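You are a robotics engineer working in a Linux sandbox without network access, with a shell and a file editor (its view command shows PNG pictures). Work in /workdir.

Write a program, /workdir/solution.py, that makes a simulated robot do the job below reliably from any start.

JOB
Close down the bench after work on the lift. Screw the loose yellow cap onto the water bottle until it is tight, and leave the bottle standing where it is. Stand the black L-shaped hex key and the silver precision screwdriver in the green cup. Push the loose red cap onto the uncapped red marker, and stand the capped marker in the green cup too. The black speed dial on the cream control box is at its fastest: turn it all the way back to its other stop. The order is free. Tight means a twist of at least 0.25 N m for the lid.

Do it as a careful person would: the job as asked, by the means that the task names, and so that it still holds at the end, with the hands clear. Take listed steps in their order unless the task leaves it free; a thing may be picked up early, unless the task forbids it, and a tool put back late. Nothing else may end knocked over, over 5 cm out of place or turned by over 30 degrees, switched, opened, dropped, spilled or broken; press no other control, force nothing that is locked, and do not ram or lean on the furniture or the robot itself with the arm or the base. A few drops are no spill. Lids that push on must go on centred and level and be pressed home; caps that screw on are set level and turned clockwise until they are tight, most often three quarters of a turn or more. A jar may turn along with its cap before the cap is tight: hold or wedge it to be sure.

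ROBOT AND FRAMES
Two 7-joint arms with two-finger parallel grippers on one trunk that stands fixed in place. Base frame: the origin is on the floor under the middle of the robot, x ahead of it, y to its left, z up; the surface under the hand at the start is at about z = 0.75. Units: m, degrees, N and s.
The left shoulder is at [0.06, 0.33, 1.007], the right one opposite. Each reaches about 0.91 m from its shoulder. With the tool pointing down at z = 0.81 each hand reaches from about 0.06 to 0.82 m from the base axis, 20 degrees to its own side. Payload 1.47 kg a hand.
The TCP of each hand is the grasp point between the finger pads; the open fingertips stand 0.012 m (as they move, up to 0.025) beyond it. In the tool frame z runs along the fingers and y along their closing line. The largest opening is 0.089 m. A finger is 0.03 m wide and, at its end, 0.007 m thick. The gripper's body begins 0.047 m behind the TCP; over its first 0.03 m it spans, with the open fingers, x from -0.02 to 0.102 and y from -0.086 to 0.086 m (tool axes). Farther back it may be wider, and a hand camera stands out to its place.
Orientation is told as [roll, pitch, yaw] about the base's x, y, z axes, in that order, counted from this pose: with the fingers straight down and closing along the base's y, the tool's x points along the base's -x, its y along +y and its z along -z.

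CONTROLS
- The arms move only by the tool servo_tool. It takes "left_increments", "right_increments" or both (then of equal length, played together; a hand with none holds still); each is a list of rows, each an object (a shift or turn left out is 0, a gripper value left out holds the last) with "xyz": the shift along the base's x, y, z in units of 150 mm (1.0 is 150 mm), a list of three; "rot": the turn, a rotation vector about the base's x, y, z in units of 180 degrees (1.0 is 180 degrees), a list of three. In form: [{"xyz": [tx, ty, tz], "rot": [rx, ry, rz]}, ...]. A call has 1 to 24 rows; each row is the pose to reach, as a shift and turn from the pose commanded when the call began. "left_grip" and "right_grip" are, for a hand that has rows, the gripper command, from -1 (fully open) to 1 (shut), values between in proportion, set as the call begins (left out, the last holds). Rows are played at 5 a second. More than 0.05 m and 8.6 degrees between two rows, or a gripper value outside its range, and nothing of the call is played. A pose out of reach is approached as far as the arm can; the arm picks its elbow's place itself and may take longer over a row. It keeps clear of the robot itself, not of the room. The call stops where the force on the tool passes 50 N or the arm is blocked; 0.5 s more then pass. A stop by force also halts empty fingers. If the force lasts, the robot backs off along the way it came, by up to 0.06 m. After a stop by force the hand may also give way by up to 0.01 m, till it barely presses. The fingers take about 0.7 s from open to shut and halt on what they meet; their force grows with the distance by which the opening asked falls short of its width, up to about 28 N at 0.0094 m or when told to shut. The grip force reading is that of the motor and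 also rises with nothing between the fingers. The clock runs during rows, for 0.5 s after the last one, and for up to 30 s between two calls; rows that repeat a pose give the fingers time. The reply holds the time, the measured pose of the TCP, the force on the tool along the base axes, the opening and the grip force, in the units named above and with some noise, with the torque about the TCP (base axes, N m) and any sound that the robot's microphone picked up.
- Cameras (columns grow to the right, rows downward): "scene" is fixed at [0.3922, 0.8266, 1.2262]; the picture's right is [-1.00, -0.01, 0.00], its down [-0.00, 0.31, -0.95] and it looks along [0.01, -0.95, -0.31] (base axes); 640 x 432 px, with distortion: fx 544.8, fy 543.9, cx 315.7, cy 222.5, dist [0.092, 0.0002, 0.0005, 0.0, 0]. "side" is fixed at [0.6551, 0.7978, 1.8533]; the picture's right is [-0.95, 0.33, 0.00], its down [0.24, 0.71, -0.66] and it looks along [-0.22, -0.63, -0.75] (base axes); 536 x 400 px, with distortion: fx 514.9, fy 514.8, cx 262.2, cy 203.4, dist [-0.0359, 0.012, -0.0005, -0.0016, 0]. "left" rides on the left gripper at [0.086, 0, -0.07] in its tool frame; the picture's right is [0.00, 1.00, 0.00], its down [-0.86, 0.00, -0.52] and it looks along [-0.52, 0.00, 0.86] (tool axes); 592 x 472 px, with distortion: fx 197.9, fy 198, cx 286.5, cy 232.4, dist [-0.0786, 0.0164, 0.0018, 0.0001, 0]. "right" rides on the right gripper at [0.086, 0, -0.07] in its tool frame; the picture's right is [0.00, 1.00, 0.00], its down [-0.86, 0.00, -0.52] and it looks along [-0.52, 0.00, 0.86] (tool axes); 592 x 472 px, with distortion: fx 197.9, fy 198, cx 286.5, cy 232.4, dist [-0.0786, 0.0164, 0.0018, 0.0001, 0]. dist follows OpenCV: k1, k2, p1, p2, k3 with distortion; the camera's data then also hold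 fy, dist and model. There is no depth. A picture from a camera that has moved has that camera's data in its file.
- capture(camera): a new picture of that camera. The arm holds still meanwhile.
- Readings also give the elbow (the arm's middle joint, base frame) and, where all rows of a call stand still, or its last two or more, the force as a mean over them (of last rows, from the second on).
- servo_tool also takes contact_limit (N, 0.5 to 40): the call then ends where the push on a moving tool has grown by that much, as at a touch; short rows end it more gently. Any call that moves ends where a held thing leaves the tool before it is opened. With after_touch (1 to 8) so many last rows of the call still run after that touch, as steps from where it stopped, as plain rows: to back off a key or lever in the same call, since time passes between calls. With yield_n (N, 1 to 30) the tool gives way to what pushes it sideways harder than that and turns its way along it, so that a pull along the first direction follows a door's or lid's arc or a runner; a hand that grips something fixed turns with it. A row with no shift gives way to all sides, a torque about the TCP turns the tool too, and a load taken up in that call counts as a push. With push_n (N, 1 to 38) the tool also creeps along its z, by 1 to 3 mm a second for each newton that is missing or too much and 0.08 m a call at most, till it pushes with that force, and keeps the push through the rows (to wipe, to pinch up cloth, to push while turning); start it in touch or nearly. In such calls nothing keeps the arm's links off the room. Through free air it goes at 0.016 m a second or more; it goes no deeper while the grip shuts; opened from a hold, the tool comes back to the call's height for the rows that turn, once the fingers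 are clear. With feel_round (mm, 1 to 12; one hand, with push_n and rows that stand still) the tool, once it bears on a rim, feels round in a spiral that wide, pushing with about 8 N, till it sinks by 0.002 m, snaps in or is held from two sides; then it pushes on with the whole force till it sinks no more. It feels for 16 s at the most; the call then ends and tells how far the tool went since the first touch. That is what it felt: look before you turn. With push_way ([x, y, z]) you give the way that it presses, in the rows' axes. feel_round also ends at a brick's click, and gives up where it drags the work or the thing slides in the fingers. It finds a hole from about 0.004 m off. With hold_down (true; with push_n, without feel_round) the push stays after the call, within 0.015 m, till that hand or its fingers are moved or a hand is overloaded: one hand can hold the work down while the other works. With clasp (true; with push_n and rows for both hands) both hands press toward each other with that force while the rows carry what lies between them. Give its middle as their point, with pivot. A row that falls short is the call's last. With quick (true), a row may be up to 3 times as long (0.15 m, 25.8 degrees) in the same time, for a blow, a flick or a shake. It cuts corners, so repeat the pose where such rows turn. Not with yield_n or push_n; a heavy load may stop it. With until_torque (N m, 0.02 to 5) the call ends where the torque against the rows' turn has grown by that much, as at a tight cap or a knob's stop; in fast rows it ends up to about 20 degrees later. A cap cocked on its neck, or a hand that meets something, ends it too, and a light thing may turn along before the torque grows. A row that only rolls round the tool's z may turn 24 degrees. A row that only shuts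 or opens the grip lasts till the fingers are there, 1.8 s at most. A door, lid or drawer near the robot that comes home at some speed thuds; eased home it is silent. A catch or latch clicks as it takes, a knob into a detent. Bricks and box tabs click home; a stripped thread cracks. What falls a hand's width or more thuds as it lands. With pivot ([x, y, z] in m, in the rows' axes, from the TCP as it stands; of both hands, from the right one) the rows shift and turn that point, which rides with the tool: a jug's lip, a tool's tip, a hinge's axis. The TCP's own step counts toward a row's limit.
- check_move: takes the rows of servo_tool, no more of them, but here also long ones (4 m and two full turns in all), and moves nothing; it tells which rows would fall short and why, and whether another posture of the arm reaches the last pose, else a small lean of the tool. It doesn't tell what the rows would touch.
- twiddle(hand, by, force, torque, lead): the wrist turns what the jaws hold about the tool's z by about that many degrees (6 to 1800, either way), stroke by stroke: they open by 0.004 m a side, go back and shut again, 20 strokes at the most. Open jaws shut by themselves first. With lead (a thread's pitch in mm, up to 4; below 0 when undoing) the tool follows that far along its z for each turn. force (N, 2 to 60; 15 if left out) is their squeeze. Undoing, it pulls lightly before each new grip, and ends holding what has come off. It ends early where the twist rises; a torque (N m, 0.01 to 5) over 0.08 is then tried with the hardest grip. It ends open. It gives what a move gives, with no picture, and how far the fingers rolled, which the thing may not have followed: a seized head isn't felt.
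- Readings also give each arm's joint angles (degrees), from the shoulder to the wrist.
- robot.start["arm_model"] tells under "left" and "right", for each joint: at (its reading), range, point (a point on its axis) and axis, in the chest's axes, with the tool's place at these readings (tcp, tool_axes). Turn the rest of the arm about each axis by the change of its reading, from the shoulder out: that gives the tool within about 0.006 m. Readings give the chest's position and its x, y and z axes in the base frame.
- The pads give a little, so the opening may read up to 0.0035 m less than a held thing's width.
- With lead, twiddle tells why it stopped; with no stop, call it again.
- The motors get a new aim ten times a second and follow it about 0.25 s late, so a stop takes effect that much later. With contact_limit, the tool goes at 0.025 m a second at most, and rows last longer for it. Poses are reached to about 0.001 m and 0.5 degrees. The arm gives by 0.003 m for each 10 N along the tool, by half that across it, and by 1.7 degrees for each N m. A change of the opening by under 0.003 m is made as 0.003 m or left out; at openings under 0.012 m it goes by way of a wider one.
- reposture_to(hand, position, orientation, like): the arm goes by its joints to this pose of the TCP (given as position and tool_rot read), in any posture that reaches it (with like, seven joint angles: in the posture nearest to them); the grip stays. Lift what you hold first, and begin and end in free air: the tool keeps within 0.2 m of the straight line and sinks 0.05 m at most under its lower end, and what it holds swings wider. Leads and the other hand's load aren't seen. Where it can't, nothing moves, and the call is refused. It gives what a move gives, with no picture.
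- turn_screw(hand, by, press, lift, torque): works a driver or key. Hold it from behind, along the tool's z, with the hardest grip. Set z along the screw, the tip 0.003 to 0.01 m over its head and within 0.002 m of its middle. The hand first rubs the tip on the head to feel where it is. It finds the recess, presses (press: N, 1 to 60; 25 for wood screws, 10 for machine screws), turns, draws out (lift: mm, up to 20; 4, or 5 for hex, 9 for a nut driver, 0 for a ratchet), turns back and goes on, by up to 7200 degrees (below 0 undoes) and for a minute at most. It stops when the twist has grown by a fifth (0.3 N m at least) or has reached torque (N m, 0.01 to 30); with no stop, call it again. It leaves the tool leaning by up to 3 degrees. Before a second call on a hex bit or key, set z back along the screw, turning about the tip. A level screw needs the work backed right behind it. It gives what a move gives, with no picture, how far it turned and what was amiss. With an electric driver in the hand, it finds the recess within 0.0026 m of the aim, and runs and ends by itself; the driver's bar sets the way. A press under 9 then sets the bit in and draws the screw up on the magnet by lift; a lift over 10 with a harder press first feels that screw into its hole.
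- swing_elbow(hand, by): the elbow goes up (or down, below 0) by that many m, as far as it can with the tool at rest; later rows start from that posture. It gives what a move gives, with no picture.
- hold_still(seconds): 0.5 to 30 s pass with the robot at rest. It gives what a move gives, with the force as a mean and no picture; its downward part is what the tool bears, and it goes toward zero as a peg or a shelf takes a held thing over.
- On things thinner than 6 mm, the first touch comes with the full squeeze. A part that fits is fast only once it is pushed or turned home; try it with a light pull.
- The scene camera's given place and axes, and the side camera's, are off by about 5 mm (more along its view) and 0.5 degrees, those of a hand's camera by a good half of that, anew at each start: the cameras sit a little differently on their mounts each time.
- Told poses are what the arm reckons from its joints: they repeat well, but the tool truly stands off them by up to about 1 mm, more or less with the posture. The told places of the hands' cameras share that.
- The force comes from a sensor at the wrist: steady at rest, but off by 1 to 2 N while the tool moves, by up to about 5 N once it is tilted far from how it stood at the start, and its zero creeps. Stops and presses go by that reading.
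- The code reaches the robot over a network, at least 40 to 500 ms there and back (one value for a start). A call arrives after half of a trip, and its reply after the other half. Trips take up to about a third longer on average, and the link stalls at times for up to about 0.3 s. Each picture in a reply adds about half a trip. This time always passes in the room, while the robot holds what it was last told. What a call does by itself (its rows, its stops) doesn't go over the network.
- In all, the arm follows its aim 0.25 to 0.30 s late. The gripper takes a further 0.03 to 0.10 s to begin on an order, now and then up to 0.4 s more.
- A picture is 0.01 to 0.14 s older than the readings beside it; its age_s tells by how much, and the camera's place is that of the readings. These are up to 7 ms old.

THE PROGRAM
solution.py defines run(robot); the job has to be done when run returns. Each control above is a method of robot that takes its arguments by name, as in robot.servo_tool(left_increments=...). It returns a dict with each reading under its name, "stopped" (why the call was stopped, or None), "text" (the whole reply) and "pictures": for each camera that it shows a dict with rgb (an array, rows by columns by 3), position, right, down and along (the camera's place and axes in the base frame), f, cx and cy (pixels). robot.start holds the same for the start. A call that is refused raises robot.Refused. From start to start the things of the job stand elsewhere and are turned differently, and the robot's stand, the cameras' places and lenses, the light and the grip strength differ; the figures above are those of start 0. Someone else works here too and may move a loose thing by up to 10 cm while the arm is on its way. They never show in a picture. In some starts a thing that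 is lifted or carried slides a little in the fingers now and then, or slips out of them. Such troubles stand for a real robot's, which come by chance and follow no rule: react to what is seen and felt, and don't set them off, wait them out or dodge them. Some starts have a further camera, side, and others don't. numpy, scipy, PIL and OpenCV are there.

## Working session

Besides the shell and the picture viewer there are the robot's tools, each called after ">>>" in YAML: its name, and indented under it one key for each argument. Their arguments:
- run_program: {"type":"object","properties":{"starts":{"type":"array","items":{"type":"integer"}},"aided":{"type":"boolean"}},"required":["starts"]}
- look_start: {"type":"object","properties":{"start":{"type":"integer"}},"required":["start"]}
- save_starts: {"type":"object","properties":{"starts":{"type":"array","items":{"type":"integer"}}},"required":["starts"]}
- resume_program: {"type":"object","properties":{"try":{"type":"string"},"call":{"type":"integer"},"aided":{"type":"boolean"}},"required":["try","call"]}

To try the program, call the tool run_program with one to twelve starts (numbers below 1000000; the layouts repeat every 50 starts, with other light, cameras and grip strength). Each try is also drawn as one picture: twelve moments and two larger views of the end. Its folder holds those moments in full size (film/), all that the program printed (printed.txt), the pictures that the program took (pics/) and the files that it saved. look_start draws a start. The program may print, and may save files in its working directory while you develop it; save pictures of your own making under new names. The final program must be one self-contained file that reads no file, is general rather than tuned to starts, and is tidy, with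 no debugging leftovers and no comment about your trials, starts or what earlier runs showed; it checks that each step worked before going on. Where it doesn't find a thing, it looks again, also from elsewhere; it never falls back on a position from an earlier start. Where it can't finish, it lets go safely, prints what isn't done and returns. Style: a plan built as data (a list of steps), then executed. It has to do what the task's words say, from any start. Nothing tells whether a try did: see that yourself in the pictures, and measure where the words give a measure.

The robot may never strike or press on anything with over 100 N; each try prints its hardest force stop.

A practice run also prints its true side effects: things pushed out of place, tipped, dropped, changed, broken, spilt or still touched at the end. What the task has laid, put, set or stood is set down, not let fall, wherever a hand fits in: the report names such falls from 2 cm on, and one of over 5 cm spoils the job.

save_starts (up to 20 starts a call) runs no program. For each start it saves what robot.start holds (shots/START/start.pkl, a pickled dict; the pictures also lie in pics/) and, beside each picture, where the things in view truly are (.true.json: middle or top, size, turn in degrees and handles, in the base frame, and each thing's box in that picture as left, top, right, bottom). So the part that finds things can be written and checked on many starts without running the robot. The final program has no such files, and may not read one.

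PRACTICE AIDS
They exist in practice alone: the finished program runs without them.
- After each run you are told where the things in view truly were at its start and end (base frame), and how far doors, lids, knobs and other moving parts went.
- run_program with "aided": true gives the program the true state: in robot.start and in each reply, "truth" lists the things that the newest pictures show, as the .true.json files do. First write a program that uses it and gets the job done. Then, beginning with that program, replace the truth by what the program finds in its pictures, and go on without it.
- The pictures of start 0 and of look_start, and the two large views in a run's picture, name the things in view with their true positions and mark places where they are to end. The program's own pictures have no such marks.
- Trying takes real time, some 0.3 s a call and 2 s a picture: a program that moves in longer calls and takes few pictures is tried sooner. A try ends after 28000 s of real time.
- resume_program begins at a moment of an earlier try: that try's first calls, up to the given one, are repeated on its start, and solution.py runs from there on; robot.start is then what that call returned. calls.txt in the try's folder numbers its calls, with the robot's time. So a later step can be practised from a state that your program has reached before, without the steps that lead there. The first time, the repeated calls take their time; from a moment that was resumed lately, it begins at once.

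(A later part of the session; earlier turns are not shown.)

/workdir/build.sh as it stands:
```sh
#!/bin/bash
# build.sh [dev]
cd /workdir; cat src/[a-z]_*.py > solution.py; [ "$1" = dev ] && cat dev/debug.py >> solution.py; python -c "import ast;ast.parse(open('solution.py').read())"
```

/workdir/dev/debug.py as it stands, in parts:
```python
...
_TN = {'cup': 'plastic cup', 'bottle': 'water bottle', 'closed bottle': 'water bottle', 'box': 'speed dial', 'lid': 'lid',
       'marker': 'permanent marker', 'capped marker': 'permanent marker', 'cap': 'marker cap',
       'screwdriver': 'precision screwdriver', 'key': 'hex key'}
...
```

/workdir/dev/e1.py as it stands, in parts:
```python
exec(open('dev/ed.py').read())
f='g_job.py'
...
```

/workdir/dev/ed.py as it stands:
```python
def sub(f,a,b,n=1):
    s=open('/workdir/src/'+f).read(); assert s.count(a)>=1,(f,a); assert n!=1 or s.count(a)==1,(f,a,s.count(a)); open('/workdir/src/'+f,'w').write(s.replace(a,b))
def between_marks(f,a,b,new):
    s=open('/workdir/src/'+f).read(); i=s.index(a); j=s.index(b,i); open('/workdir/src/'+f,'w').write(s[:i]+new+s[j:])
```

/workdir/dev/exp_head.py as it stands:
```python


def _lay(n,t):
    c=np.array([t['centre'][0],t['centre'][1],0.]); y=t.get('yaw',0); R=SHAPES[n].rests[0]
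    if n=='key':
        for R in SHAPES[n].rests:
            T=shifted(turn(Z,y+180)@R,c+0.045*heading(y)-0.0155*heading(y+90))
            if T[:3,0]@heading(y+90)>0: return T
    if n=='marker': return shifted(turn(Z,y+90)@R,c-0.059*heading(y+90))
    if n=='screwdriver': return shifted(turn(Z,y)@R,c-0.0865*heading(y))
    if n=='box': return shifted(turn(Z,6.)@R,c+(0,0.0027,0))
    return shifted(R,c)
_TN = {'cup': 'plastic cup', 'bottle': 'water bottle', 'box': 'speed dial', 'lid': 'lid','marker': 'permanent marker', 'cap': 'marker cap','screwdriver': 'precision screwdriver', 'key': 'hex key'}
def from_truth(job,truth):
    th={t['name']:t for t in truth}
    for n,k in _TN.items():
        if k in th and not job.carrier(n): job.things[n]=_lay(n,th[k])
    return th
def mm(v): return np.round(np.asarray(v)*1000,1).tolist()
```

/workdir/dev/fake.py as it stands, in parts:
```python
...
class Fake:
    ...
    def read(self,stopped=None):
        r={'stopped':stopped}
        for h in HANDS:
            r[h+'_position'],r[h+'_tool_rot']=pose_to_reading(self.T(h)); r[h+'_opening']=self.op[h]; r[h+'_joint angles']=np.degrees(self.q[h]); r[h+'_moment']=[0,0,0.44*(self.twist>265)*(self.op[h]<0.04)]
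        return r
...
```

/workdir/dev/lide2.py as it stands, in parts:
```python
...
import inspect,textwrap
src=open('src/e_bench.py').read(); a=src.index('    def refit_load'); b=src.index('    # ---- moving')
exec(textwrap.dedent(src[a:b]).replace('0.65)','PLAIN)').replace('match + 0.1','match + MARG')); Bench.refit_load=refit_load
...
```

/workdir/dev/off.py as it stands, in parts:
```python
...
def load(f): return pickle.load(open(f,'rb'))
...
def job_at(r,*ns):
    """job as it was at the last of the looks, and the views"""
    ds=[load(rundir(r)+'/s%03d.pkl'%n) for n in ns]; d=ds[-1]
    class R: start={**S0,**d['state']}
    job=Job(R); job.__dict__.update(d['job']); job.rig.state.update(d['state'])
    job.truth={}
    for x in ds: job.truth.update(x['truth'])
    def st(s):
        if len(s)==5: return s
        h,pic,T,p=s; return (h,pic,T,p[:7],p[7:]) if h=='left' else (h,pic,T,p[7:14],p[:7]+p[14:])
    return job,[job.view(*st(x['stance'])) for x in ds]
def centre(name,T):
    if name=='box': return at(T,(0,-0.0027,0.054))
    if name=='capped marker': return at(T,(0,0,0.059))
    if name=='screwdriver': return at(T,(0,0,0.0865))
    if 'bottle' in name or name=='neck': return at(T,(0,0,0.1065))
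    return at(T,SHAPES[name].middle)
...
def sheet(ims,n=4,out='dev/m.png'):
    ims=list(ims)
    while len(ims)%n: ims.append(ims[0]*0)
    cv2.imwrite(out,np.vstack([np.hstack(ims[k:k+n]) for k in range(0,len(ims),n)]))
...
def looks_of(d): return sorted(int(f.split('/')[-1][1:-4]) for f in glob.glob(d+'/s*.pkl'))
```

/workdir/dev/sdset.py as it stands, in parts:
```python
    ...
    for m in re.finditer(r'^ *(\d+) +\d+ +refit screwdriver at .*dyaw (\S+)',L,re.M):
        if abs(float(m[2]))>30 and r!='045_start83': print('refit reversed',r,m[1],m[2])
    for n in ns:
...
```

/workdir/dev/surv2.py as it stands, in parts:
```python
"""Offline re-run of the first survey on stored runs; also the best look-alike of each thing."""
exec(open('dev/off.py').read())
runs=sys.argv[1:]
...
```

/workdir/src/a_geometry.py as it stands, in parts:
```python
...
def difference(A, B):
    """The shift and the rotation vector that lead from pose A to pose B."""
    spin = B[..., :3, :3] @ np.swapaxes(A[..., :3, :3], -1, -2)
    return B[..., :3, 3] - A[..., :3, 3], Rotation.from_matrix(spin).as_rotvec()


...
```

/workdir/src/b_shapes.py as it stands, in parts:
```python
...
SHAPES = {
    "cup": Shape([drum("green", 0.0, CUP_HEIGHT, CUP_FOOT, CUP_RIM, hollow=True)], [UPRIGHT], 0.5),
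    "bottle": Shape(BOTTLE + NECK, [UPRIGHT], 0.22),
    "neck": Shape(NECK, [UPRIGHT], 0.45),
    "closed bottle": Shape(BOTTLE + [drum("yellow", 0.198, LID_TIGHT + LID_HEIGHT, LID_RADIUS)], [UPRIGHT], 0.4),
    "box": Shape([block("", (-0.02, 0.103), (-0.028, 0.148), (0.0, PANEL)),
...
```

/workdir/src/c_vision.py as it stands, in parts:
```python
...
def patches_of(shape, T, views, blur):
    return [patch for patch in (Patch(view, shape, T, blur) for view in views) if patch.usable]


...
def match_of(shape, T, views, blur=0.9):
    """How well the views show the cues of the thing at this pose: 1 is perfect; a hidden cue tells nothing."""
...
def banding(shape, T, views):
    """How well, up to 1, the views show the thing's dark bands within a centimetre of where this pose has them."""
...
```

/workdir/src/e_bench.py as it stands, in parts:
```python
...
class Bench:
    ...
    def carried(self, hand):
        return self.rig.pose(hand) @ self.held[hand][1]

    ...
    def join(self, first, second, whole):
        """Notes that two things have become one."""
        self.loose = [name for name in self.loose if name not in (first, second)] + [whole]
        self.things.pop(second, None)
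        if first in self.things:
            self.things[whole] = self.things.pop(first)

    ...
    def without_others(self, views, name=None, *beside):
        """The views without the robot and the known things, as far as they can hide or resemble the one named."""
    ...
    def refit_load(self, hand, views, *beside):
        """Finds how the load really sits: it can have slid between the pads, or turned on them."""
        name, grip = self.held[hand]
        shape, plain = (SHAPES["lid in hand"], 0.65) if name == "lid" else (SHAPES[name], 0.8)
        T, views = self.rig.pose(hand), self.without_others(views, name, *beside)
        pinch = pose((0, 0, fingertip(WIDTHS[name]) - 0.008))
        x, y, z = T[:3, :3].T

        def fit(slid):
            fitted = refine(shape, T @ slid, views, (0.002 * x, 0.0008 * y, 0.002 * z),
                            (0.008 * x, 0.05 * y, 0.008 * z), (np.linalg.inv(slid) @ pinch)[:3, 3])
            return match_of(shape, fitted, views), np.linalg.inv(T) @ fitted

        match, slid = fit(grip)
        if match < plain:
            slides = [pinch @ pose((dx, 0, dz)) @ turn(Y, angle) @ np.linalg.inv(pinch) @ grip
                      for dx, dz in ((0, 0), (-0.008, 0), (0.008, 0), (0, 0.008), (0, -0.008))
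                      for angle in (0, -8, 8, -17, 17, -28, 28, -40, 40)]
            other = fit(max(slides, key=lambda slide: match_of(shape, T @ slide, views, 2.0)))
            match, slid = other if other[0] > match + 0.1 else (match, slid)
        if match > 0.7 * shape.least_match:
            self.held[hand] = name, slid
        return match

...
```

```bash
cd /workdir && ls runs/046_start139/o2*.jpg | tr '\n' ' '; cat > dev/t8.py <<'E'
exec(open('dev/off.py').read())
r=sys.argv[1]; ims=[]
for n in sys.argv[2:]:
    im=cv2.imread(f'runs/{r}/o{int(n):03d}.jpg'); im=cv2.resize(im,(592,472),interpolation=cv2.INTER_AREA); cv2.putText(im,n,(5,20),0,0.7,(0,0,255),2); ims.append(im)
sheet(ims,3)
E
grep -n "^ *2[0-3][0-9] " runs/046_start139/log.txt | head -0; sed -n '200,237p' runs/046_start139/calls.txt | cut -c1-110
```

```text
runs/046_start139/o205.jpg runs/046_start139/o209.jpg runs/046_start139/o215.jpg runs/046_start139/o219.jpg runs/046_start139/o225.jpg runs/046_start139/o229.jpg runs/046_start139/o234.jpg runs/046_start139/o243.jpg runs/046_start139/o248.jpg runs/046_start139/o251.jpg runs/046_start139/o262.jpg runs/046_start139/o265.jpg runs/046_start139/o275.jpg runs/046_start139/o276.jpg runs/046_start139/o278.jpg runs/046_start139/o279.jpg runs/046_start139/o284.jpg runs/046_start139/o285.jpg runs/046_start139/o293.jpg runs/046_start139/o297.jpg 200 516.9 s servo_tool
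201 519.0 s servo_tool
202 520.8 s check_move
203 526.6 s servo_tool
204 530.3 s servo_tool
205 530.8 s capture
206 531.9 s check_move
207 538.2 s servo_tool
208 541.1 s servo_tool
209 541.5 s capture
210 543.8 s check_move
211 549.6 s servo_tool
212 552.4 s servo_tool
213 553.0 s check_move
214 555.9 s servo_tool
215 556.3 s capture
216 558.0 s check_move
217 563.8 s servo_tool
218 566.5 s servo_tool
219 566.9 s capture
220 569.1 s check_move
221 574.9 s servo_tool
222 577.5 s servo_tool
223 578.1 s check_move
224 580.9 s servo_tool
225 581.3 s capture
226 582.4 s check_move
227 588.2 s servo_tool
228 591.0 s servo_tool
229 591.4 s capture
230 593.0 s check_move
231 595.0 s servo_tool
232 600.4 s servo_tool
233 604.2 s servo_tool
234 604.7 s capture
235 606.5 s servo_tool
236 609.0 s servo_tool
237 609.7 s check_move
```

```bash
cd /workdir && python dev/t8.py 046_start139 205 209 215 225 229 234
```

```text
(no output)
```

View /workdir/dev/m.png

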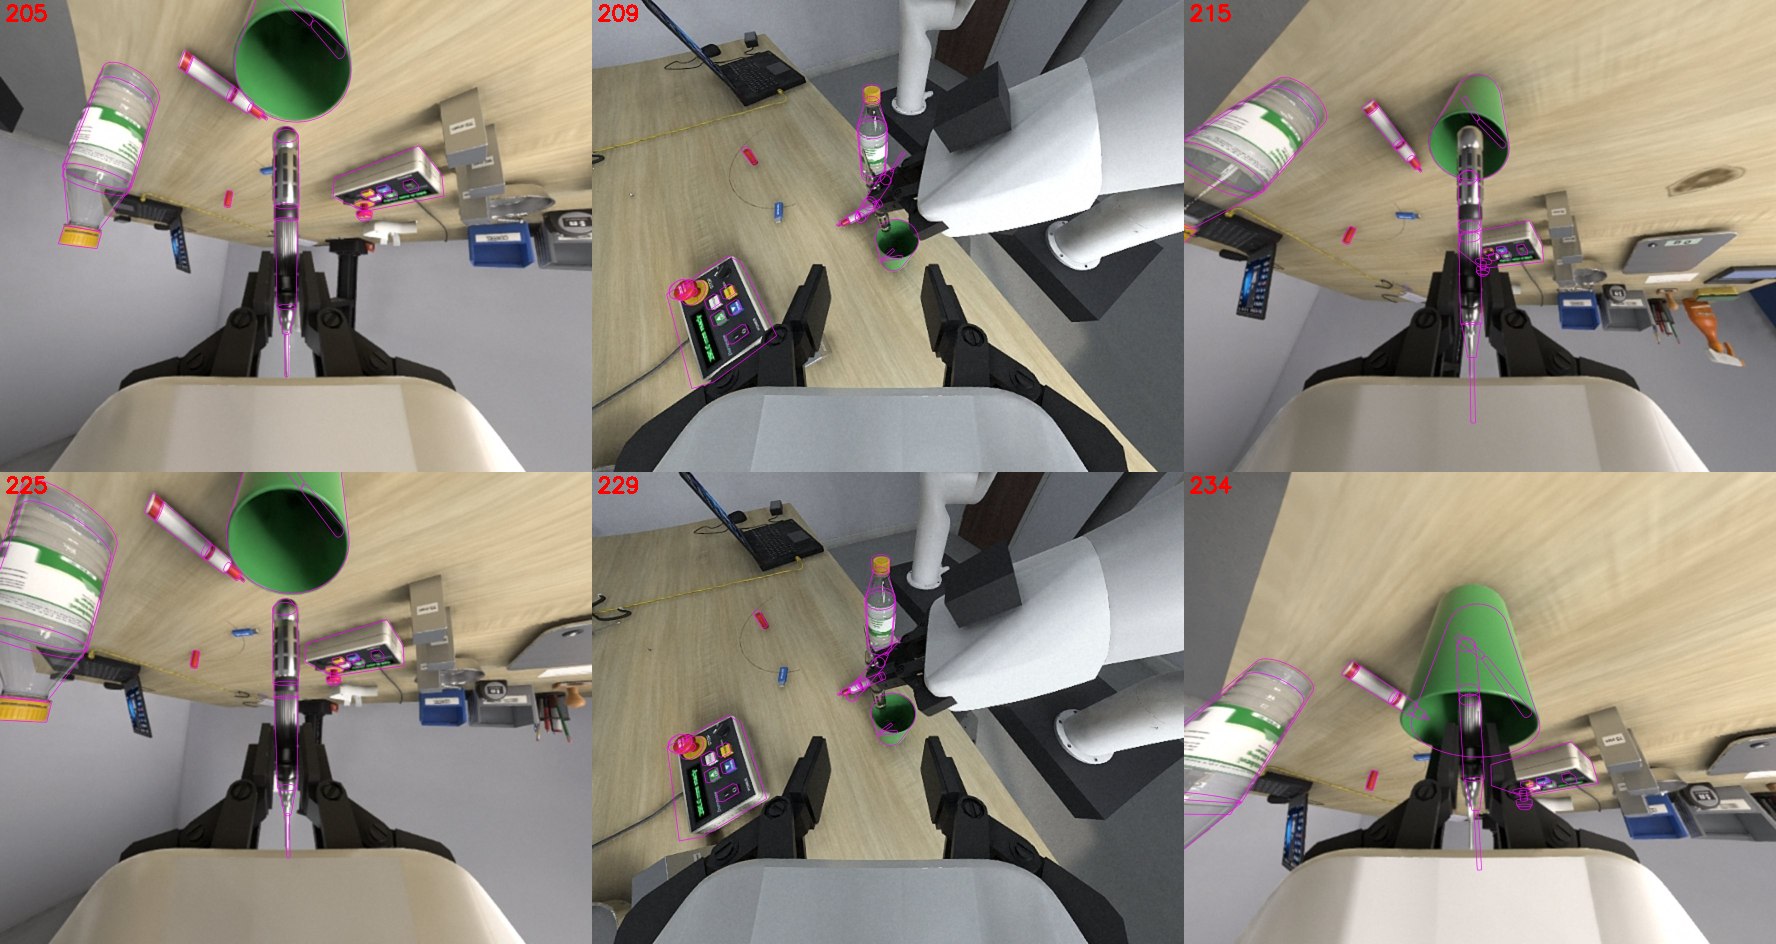

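```bash
cd /workdir && cat > dev/mkloads.py <<'E'
exec(open('dev/off.py').read())
import re,os
out=[]
for d in sorted(glob.glob('runs/03[4-9]*')+glob.glob('runs/04*')):
    if not os.path.exists(d+'/log.txt') or d.endswith('045_start83'): continue
    L=open(d+'/log.txt').read().split('\n'); ns=looks_of(d)
    for k,l in enumerate(L):
        m=re.match(r'\s*(\d+)\s+\d+\s+load (screwdriver|key|capped marker) ',l)
        if m and int(m[1]) in ns:
            n=int(m[1]); name=m[2]; last=load(d+'/s%03d.pkl'%n)
            hand=[h for h,(nm,_) in last['job']['held'].items() if nm==name][0]
            looks=[n] if last['stance'][0]==hand else [ns[ns.index(n)-1],n]
            out.append((d[5:],name,hand,looks))
pickle.dump(out,open('dev/loads.pkl','wb')); print(len(out),{n:sum(o[1]==n for o in out) for n in ('key','screwdriver','capped marker')}, sum(len(o[3])==1 for o in out))
E
python dev/mkloads.py; cat > dev/t9.py <<'E'
exec(open('dev/off.py').read())
def errs(job,name,T):
    t=job.truth[_TN[name]]; e=np.linalg.norm(centre(name,T)-t['centre'])*1000
    tilt=np.degrees(np.arccos(min(1,abs(T[2,2])))); tt=t.get('tilt',0)
    true=abs(90-tt) if name!='capped marker' else min(tt,180-tt)
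    return e,abs(tilt-true)
if __name__=='__main__':
  for r,name,hand,looks in load('dev/loads.pkl'):
    if name not in sys.argv[1]: continue
    job,views=job_at(r,*looks); job.earlier=[]
    b=errs(job,name,job.carried(hand)); g=job.held[hand][1]
    m=job.refit_load(hand,views,'cup'); a=errs(job,name,job.carried(hand))
    rot=np.degrees(np.linalg.norm(difference(g,job.held[hand][1])[1]))
    print(r,looks,'before %.1f mm %.0f deg  after %.1f mm %.0f deg  match %.2f turned %.0f'%(*b,*a,m,rot),'WORSE'*int(a[0]>b[0]+3 or a[1]>b[1]+6),'BAD'*int(a[0]>6 or a[1]>8),flush=True)
E
time python dev/t9.py screwdriver > dev/t9s.txt; cat dev/t9s.txt | cut -c1-130
```

```text
266 {'key': 69, 'screwdriver': 70, 'capped marker': 127} 5
034_start66 [138, 144] before 1.4 mm 0 deg  after 2.7 mm 1 deg  match 0.63 turned 1  
034_start68 [158, 164] before 1.7 mm 9 deg  after 2.9 mm 8 deg  match 0.59 turned 2  BAD
034_start69 [124, 128] before 1.6 mm 1 deg  after 0.6 mm 1 deg  match 0.59 turned 1  
034_start71 [222, 226] before 2.3 mm 5 deg  after 3.2 mm 2 deg  match 0.67 turned 4  
034_start72 [139, 143] before 1.4 mm 0 deg  after 2.0 mm 1 deg  match 0.74 turned 1  
034_start73 [185, 189] before 3.9 mm 0 deg  after 3.1 mm 0 deg  match 0.51 turned 1  
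034_start74 [289, 292] before 4.2 mm 0 deg  after 7.7 mm 0 deg  match 0.55 turned 2 WORSE BAD
034_start75 [132, 136] before 1.9 mm 0 deg  after 9.0 mm 6 deg  match 0.76 turned 18 WORSE BAD
035_start100 [134, 138] before 4.1 mm 0 deg  after 3.4 mm 1 deg  match 0.60 turned 1  
035_start101 [155, 161] before 0.9 mm 0 deg  after 0.7 mm 0 deg  match 0.44 turned 0  
035_start102 [240, 246] before 1.2 mm 0 deg  after 1.9 mm 2 deg  match 0.50 turned 2  
035_start72 [144, 148] before 2.0 mm 0 deg  after 2.6 mm 1 deg  match 0.70 turned 3  
035_start76 [140, 144] before 1.4 mm 1 deg  after 2.1 mm 0 deg  match 0.70 turned 1  
035_start77 [144, 150] before 2.7 mm 0 deg  after 2.8 mm 0 deg  match 0.78 turned 0  
035_start78 [153, 157] before 2.2 mm 0 deg  after 4.6 mm 1 deg  match 0.73 turned 1  
035_start78 [168] before 4.8 mm 3 deg  after 6.5 mm 2 deg  match 0.67 turned 1  BAD
035_start79 [130, 136] before 3.2 mm 0 deg  after 4.3 mm 1 deg  match 0.65 turned 1  
035_start79 [141, 147] before 4.7 mm 1 deg  after 4.9 mm 1 deg  match 0.58 turned 1  
035_start79 [157, 160] before 4.5 mm 2 deg  after 4.2 mm 2 deg  match 0.68 turned 0  
036_start103 [135, 139] before 0.3 mm 0 deg  after 3.0 mm 1 deg  match 0.68 turned 1  
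036_start104 [133, 139] before 1.9 mm 1 deg  after 2.6 mm 1 deg  match 0.61 turned 0  
036_start105 [139, 145] before 2.5 mm 4 deg  after 3.5 mm 4 deg  match 0.52 turned 1  
036_start106 [169, 172] before 5.6 mm 0 deg  after 3.9 mm 0 deg  match 0.60 turned 1  
036_start107 [133] before 2.4 mm 1 deg  after 2.0 mm 0 deg  match 0.49 turned 2  
036_start107 [140, 144] before 3.1 mm 1 deg  after 4.1 mm 1 deg  match 0.68 turned 0  
036_start108 [135, 139] before 2.6 mm 1 deg  after 2.6 mm 1 deg  match 0.55 turned 0  
036_start109 [233, 237] before 2.1 mm 1 deg  after 3.5 mm 1 deg  match 0.59 turned 1  
036_start110 [126, 129] before 2.9 mm 1 deg  after 3.5 mm 2 deg  match 0.66 turned 1  
037_start111 [438, 444] before 1.8 mm 0 deg  after 1.8 mm 0 deg  match 0.34 turned 0  
037_start113 [159, 163] before 2.5 mm 2 deg  after 2.5 mm 2 deg  match 0.39 turned 1  
037_start114 [139, 143] before 1.2 mm 1 deg  after 3.2 mm 1 deg  match 0.67 turned 1  
037_start115 [160, 163] before 3.2 mm 0 deg  after 5.4 mm 1 deg  match 0.55 turned 1  
037_start116 [137, 141] before 1.9 mm 0 deg  after 3.1 mm 1 deg  match 0.57 turned 0  
037_start117 [213, 216] before 1.8 mm 0 deg  after 3.6 mm 1 deg  match 0.63 turned 1  
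037_start118 [143, 149] before 3.0 mm 4 deg  after 3.3 mm 1 deg  match 0.73 turned 4  
037_start119 [135, 141] before 1.8 mm 2 deg  after 1.5 mm 2 deg  match 0.53 turned 0  
037_start120 [189] before 2.0 mm 0 deg  after 1.7 mm 3 deg  match 0.70 turned 3  
037_start120 [196, 200] before 1.1 mm 0 deg  after 3.3 mm 2 deg  match 0.59 turned 3  
038_start111 [157, 161] before 1.5 mm 1 deg  after 1.6 mm 1 deg  match 0.48 turned 1  
038_start112 [163, 166] before 2.6 mm 0 deg  after 3.2 mm 1 deg  match 0.79 turned 1  
038_start121 [221, 225] before 1.2 mm 1 deg  after 1.7 mm 1 deg  match 0.51 turned 0  
038_start122 [141, 144] before 2.4 mm 7 deg  after 2.3 mm 8 deg  match 0.71 turned 1  
038_start123 [155, 159] before 4.7 mm 4 deg  after 5.5 mm 2 deg  match 0.41 turned 1  
038_start124 [138, 142] before 3.1 mm 0 deg  after 5.6 mm 1 deg  match 0.40 turned 1  
038_start125 [141, 145] before 3.1 mm 1 deg  after 8.3 mm 2 deg  match 0.65 turned 2 WORSE BAD
038_start126 [138, 144] before 1.4 mm 0 deg  after 2.5 mm 0 deg  match 0.63 turned 0  
038_start127 [152, 158] before 2.3 mm 0 deg  after 5.2 mm 0 deg  match 0.52 turned 0  
038_start128 [166, 170] before 1.1 mm 1 deg  after 6.5 mm 3 deg  match 0.54 turned 3 WORSE BAD
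040_start31 [145, 151] before 2.4 mm 0 deg  after 2.9 mm 1 deg  match 0.78 turned 0  
040_start33 [130, 136] before 1.9 mm 1 deg  after 4.5 mm 0 deg  match 0.67 turned 1  
040_start36 [156, 162] before 2.2 mm 2 deg  after 3.0 mm 0 deg  match 0.69 turned 2  
045_start164 [159, 162] before 1.6 mm 4 deg  after 1.5 mm 5 deg  match 0.58 turned 1  
045_start176 [169, 172] before 1.7 mm 0 deg  after 1.5 mm 0 deg  match 0.78 turned 1  
045_start81 [171, 175] before 3.3 mm 0 deg  after 3.9 mm 0 deg  match 0.62 turned 0  
045_start86 [192, 196] before 2.2 mm 0 deg  after 2.0 mm 1 deg  match 0.56 turned 0  
045_start89 [151, 157] before 1.9 mm 1 deg  after 6.6 mm 1 deg  match 0.57 turned 1 WORSE BAD
046_start129 [140, 144] before 1.4 mm 1 deg  after 2.3 mm 1 deg  match 0.68 turned 1  
046_start130 [160, 164] before 1.9 mm 3 deg  after 2.4 mm 3 deg  match 0.61 turned 1  
046_start131 [170, 176] before 2.9 mm 0 deg  after 3.4 mm 1 deg  match 0.54 turned 1  
046_start132 [134, 140] before 3.3 mm 1 deg  after 3.1 mm 1 deg  match 0.67 turned 1  
046_start133 [136, 142] before 1.9 mm 1 deg  after 3.8 mm 1 deg  match 0.69 turned 1  
046_start134 [173, 176] before 1.0 mm 1 deg  after 2.8 mm 0 deg  match 0.64 turned 1  
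046_start135 [206, 209] before 1.8 mm 5 deg  after 4.0 mm 3 deg  match 0.68 turned 3  
046_start136 [182, 186] before 2.8 mm 1 deg  after 5.3 mm 3 deg  match 0.78 turned 2  
046_start137 [163, 167] before 2.8 mm 2 deg  after 2.7 mm 2 deg  match 0.61 turned 1  
046_start138 [243, 247] before 0.5 mm 1 deg  after 2.0 mm 2 deg  match 0.63 turned 1  
046_start139 [205, 209] before 0.9 mm 2 deg  after 9.7 mm 14 deg  match 0.76 turned 26 WORSE BAD
046_start139 [215, 219] before 9.9 mm 20 deg  after 6.8 mm 2 deg  match 0.70 turned 28  BAD
046_start139 [225, 229] before 6.7 mm 3 deg  after 7.1 mm 20 deg  match 0.79 turned 28 WORSE BAD
046_start83 [146, 150] before 1.3 mm 1 deg  after 2.7 mm 1 deg  match 0.63 turned 2  
real	0m45.654s
user	0m45.528s
sys	0m0.195s
```

```bash
cd /workdir && (python dev/t9.py key > dev/t9k.txt & python dev/t9.py "capped marker" > dev/t9m.txt; wait); for f in k m; do echo == $f; awk '{for(i=1;i<=NF;i++){if($i=="before"){b=$(i+1);bd=$(i+3)} if($i=="turned")t=$(i+1)} if(b>5||bd>6||t>6||/BAD|WORSE/)print}' dev/t9$f.txt | cut -c1-130; done
```

```text
== k
034_start75 [102, 106] before 20.1 mm 6 deg  after 1.4 mm 3 deg  match 0.79 turned 27  
035_start101 [122, 126] before 38.0 mm 15 deg  after 15.1 mm 3 deg  match 0.50 turned 44  BAD
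035_start79 [99, 103] before 37.6 mm 16 deg  after 7.1 mm 4 deg  match 0.52 turned 41  BAD
036_start107 [101, 105] before 1.5 mm 7 deg  after 2.1 mm 7 deg  match 0.79 turned 1  
037_start112 [191, 195] before 11.7 mm 17 deg  after 2.3 mm 12 deg  match 0.82 turned 15  BAD
037_start120 [138, 144] before 2.2 mm 8 deg  after 0.7 mm 7 deg  match 0.74 turned 2  
038_start123 [120, 124] before 2.0 mm 9 deg  after 0.7 mm 8 deg  match 0.71 turned 3  
038_start127 [102, 105] before 17.5 mm 1 deg  after 1.3 mm 2 deg  match 0.81 turned 21  
046_start134 [129, 133] before 2.2 mm 8 deg  after 1.3 mm 7 deg  match 0.75 turned 3  
== m
034_start72 [205, 208] before 7.3 mm 4 deg  after 3.5 mm 4 deg  match 0.56 turned 1  
034_start73 [256, 260] before 6.3 mm 2 deg  after 2.2 mm 1 deg  match 0.71 turned 6  
035_start100 [207, 210] before 7.1 mm 3 deg  after 3.8 mm 2 deg  match 0.73 turned 1  
035_start102 [312, 318] before 7.4 mm 5 deg  after 3.4 mm 3 deg  match 0.69 turned 4  
036_start106 [239, 243] before 5.3 mm 5 deg  after 2.1 mm 2 deg  match 0.70 turned 3  
036_start110 [196, 202] before 14.8 mm 12 deg  after 7.1 mm 2 deg  match 0.71 turned 20  BAD
036_start110 [207, 210] before 7.1 mm 1 deg  after 2.7 mm 1 deg  match 0.67 turned 1  
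037_start114 [212, 218] before 6.7 mm 4 deg  after 0.9 mm 1 deg  match 0.80 turned 4  
037_start120 [282, 288] before 5.1 mm 4 deg  after 1.7 mm 1 deg  match 0.66 turned 2  
038_start111 [236, 240] before 6.1 mm 1 deg  after 3.4 mm 0 deg  match 0.65 turned 1  
038_start112 [232, 236] before 10.3 mm 2 deg  after 6.4 mm 2 deg  match 0.39 turned 3  BAD
038_start112 [246, 252] before 6.5 mm 5 deg  after 2.7 mm 4 deg  match 0.51 turned 2  
046_start133 [212, 216] before 13.5 mm 5 deg  after 2.4 mm 0 deg  match 0.66 turned 8  
046_start136 [257, 261] before 7.5 mm 1 deg  after 2.9 mm 3 deg  match 0.63 turned 5  
```

```bash
cd /workdir && cat > dev/t10.py <<'E'
import sys; __name__='x'
exec(open('dev/t9.py').read())
cases=[l.split(' before')[0] for f in 'skm' for l in open(f'dev/t9{f}.txt') if float(l.split('turned ')[1].split()[0])>7]
for r,name,hand,looks in load('dev/loads.pkl'):
    if f'{r} {looks}' not in cases: continue
    job,views=job_at(r,*looks); job.earlier=[]
    B=job.carried(hand); clear=job.without_others(views,name,'cup'); sh=SHAPES[name]
    job.refit_load(hand,views,'cup'); A=job.carried(hand)
    print(r,name,looks,'err %.0f -> %.0f'%(errs(job,name,B)[0],errs(job,name,A)[0]),' | '.join('%.2f(%.2f) -> %.2f(%.2f)'%tuple(x for T in (B,A) for x in (match_of(sh,T,[v]),sum(p.share for p in patches_of(sh,T,[v],0.9)))) for v in clear), 'bands',[round(banding(sh,T,clear[:1]),2) for T in (B,A)] if sh.bands else '')
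E
python dev/t10.py
```

```text
034_start75 key [102, 106] err 20 -> 1 0.19(0.45) -> 0.86(0.35) | 0.02(0.58) -> 0.75(0.66) bands 
034_start75 screwdriver [132, 136] err 2 -> 9 0.67(0.49) -> 0.76(0.31) | 0.49(0.16) -> 0.32(0.00) bands [np.float64(0.72), np.float64(0.31)]
035_start101 key [122, 126] err 38 -> 15 0.32(0.69) -> 0.54(0.51) | 0.05(0.66) -> 0.47(0.58) bands 
035_start79 key [99, 103] err 38 -> 7 0.13(0.65) -> 0.49(0.34) | 0.01(0.56) -> 0.53(0.83) bands 
036_start110 capped marker [196, 202] err 15 -> 7 0.41(0.45) -> 0.76(0.56) | 0.18(0.38) -> 0.41(0.36) bands 
037_start112 key [191, 195] err 12 -> 2 0.05(0.33) -> 0.74(0.21) | 0.04(0.58) -> 0.82(0.60) bands 
038_start127 key [102, 105] err 17 -> 1 0.09(0.36) -> 0.79(0.23) | 0.02(0.58) -> 0.81(0.66) bands 
046_start133 capped marker [212, 216] err 13 -> 2 0.70(0.54) -> 0.81(0.55) | 0.23(0.51) -> 0.42(0.44) bands 
046_start139 screwdriver [205, 209] err 1 -> 10 0.75(0.52) -> 0.76(0.28) | 0.35(0.24) -> 0.32(0.00) bands [np.float64(0.4), np.float64(0.13)]
046_start139 screwdriver [215, 219] err 10 -> 7 0.87(0.36) -> 0.82(0.56) | 0.03(0.24) -> 0.47(0.30) bands [np.float64(0.09), np.float64(0.43)]
046_start139 screwdriver [225, 229] err 7 -> 7 0.71(0.45) -> 0.79(0.28) | 0.35(0.19) -> 0.32(0.00) bands [np.float64(0.42), np.float64(0.46)]
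```

```bash
cd /workdir && cat > /tmp/e.py <<'E'
exec(open('dev/ed.py').read())
sub('e_bench.py','''        match, slid = fit(grip)
''','''        def in_each_view(slid, blur=0.9):
            return np.mean([match_of(shape, T @ slid, [view], blur) for view in views])

        match, slid = fit(grip)
''')
sub('e_bench.py','''            other = fit(max(slides, key=lambda slide: match_of(shape, T @ slide, views, 2.0)))
            match, slid = other if other[0] > match + 0.1 else (match, slid)
''','''            other_match, other = fit(max(slides, key=lambda slide: in_each_view(slide, 2.0)))
            if other_match > match + 0.1 and in_each_view(other) > in_each_view(slid) + 0.05:
                match, slid = other_match, other
''')
E
python /tmp/e.py; (python dev/t9.py key > dev/t9k2.txt; python dev/t9.py screwdriver > dev/t9s2.txt) & python dev/t9.py "capped marker" > dev/t9m2.txt; wait; for f in k m s; do diff dev/t9$f.txt dev/t9${f}2.txt | cut -c1-130 | grep '^[<>]'; done
```

```text
< 037_start112 [191, 195] before 11.7 mm 17 deg  after 2.3 mm 12 deg  match 0.82 turned 15  BAD
> 037_start112 [191, 195] before 11.7 mm 17 deg  after 1.5 mm 12 deg  match 0.81 turned 15  BAD
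< 038_start127 [102, 105] before 17.5 mm 1 deg  after 1.3 mm 2 deg  match 0.81 turned 21  
> 038_start127 [102, 105] before 17.5 mm 1 deg  after 2.5 mm 2 deg  match 0.83 turned 21  
< 034_start75 [132, 136] before 1.9 mm 0 deg  after 9.0 mm 6 deg  match 0.76 turned 18 WORSE BAD
> 034_start75 [132, 136] before 1.9 mm 0 deg  after 2.0 mm 1 deg  match 0.66 turned 2  
< 046_start139 [205, 209] before 0.9 mm 2 deg  after 9.7 mm 14 deg  match 0.76 turned 26 WORSE BAD
> 046_start139 [205, 209] before 0.9 mm 2 deg  after 2.6 mm 3 deg  match 0.64 turned 1  
< 046_start139 [225, 229] before 6.7 mm 3 deg  after 7.1 mm 20 deg  match 0.79 turned 28 WORSE BAD
> 046_start139 [225, 229] before 6.7 mm 3 deg  after 7.3 mm 3 deg  match 0.63 turned 1  BAD
```

```bash
cd /workdir && for d in runs/03[4-9]* runs/04*; do s=$(grep -o "the [a-z ]* slipped" $d/printed.txt 2>/dev/null | sed 's/the //; s/ slipped//' | tr '\n' ','); [ -n "$s" ] && echo "${d#runs/}: $s"; done; ls -d runs/03[4-9]* runs/04* | wc -l; grep -h -B3 "key slipped" runs/03[4-9]*/log.txt runs/04*/log.txt | grep "rows" | cut -c1-150
```

```text
034_start68: screwdriver,marker,
034_start71: lid,screwdriver,marker,
034_start73: screwdriver,
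034_start74: lid,lid,lid,lid,marker,
035_start102: lid,key,screwdriver,screwdriver,
037_start112: lid,screwdriver,
037_start117: lid,
037_start120: lid,marker,
038_start112: key,
038_start121: lid,key,key,
038_start127: screwdriver,
039_start30: key,
039_start36: marker,
045_start164: cap,
046_start129: marker,
046_start135: key,key,key,
046_start137: key,
046_start138: lid,lid,marker,
78
130   244     . l 1 rows {'left_grip': 1.0} -> [428.0, 410.0, 778.0] op 6.1 F [-1.2, -1.1, 4.1] M [0.03, 0.03, 0.04] None  []
133   248     . l 23 rows {} -> [435.1, 401.7, 931.7] op 0.0 F [-0.7, -0.4, 1.0] M [0.07, 0.02, 0.05] stopped in row 5 (left hand): the held t thud []
 93   186     . l 8 rows {'push_n': 3.0, 'push_way': [-0.0, -0.0, -1.0]} -> [545.4, 305.9, 778.4] op 13.2 F [-0.2, 1.7, 4.1] M [-0.31, 0.27, -0.15] No
 94   187     . l 1 rows {'left_grip': 1.0} -> [545.7, 306.2, 778.2] op 5.6 F [0.4, 1.9, 3.7] M [-0.29, 0.23, -0.15] None  []
 95   188     . l 5 rows {} -> [545.1, 306.2, 843.2] op 0.0 F [1.5, 1.6, -1.1] M [-0.3, 0.17, -0.14] stopped in row 4 (left hand): the held t  []
133   273     . l 1 rows {'left_grip': 1.0} -> [518.1, 245.9, 779.1] op 6.4 F [0.5, 1.1, 3.0] M [-0.09, 0.11, -0.1] None  []
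136   278     . l 24 rows {} -> [522.5, 233.8, 933.9] op 0.0 F [0.6, 0.9, 0.4] M [-0.09, 0.09, -0.09] stopped in row 6 (left hand): the held t  []
158   325     . l 1 rows {'left_grip': 1.0} -> [513.5, 236.3, 778.8] op 6.4 F [1.3, 2.0, 3.0] M [-0.06, 0.1, -0.12] None  []
161   328     . l 24 rows {} -> [512.1, 236.3, 928.2] op 0.0 F [0.8, 1.0, 0.5] M [-0.07, 0.13, -0.11] stopped in row 4 (left hand): the held t thud []
 98   214     . l 1 rows {'left_grip': 1.0} -> [395.4, 291.7, 777.7] op 5.7 F [-0.4, 0.6, 2.3] M [0.0, 0.0, 0.04] None  []
102   226     . l 21 rows {} -> [479.0, 65.4, 965.1] op 0.0 F [0.3, 0.4, -0.4] M [-0.03, 0.03, 0.02] stopped in row 7 (left hand): the held t thud []
124   276     . l 8 rows {'push_n': 3.0, 'push_way': [-0.0, -0.0, -1.0]} -> [475.8, 221.0, 779.0] op 12.7 F [-1.3, 0.6, 2.8] M [-0.04, -0.02, 0.03] No
125   277     . l 1 rows {'left_grip': 1.0} -> [476.0, 220.5, 778.7] op 5.9 F [0.3, 1.3, 1.7] M [-0.09, -0.02, 0.03] None  []
126   279     . l 5 rows {} -> [475.2, 220.4, 847.8] op 0.0 F [0.2, 0.3, -0.9] M [-0.1, 0.04, -0.01] stopped in row 5 (left hand): the held t  []
147   339     . l 8 rows {'push_n': 3.0, 'push_way': [-0.0, -0.0, -1.0]} -> [410.7, 180.1, 778.2] op 12.7 F [-1.0, 1.2, 2.5] M [-0.01, -0.01, 0.0] Non
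148   340     . l 1 rows {'left_grip': 1.0} -> [410.9, 180.1, 778.0] op 6.5 F [-0.3, 1.3, 2.2] M [-0.03, -0.03, -0.02] None  []
149   342     . l 5 rows {} -> [410.0, 180.2, 846.2] op 0.0 F [0.3, 0.9, -1.0] M [-0.02, -0.04, -0.02] stopped in row 5 (left hand): the held t  []
 99   215     . l 24 rows {} -> [429.9, 301.2, 954.5] op 0.0 F [-0.3, 0.8, -0.4] M [-0.11, -0.02, 0.1] stopped in row 12 (left hand): the held  thud [
```

```bash
cd /workdir && ./build.sh dev && cat dev/N
```

```text
#!/bin/bash
# dev/N prefix : anything out of the ordinary
for d in runs/$1_*; do r=${d#runs/}; echo "== $r $(grep -c . $d/log.txt) $(grep -h 'turned ' $d/log.txt | sed 's/.*turned//' | tr '\n' ' ') $(grep -h 'END' $d/log.txt | sed 's/.*END//')"
grep -h "TROUBLE\|LEANT\|CRASH\|set_down\|lift_lid\|REFUSED\|None (true\|thud\|NO ROUTE\|dial False\|get_clear\|mouth\|push_cap.*\|feel_round.*way..[^-]" $d/log.txt | grep -v "push_cap" | sed 's/\.0\([],]\)/\1/g; s/, /,/g; s/   */ /g' | cut -c1-${W:-70} | head -${H:-12}
python3 - $d/log.txt <<'P'
import re,sys
for l in open(sys.argv[1]):
    m=re.search(r'(refit|load|neck|in cup|lid on neck|found) (.*)err \[(.*?)\]',l)
    if m:
        e=[abs(float(x)) for x in m[3].split(',')]; lim=12 if m[1] in('in cup',) else 9 if m[1]=='found' else 5
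        if max(e)>lim and 'box' not in l: print('  big',re.sub(' +',' ',l.strip())[:110])
n=open(sys.argv[1]).read()
k={w:n.count(w) for w in('push_cap','feel_round','close_in','aim_over_cup','grip_lid')}
if k['push_cap']>1 or k['feel_round']>1 or k['aim_over_cup']>3: print('  ',k)
P
done
```

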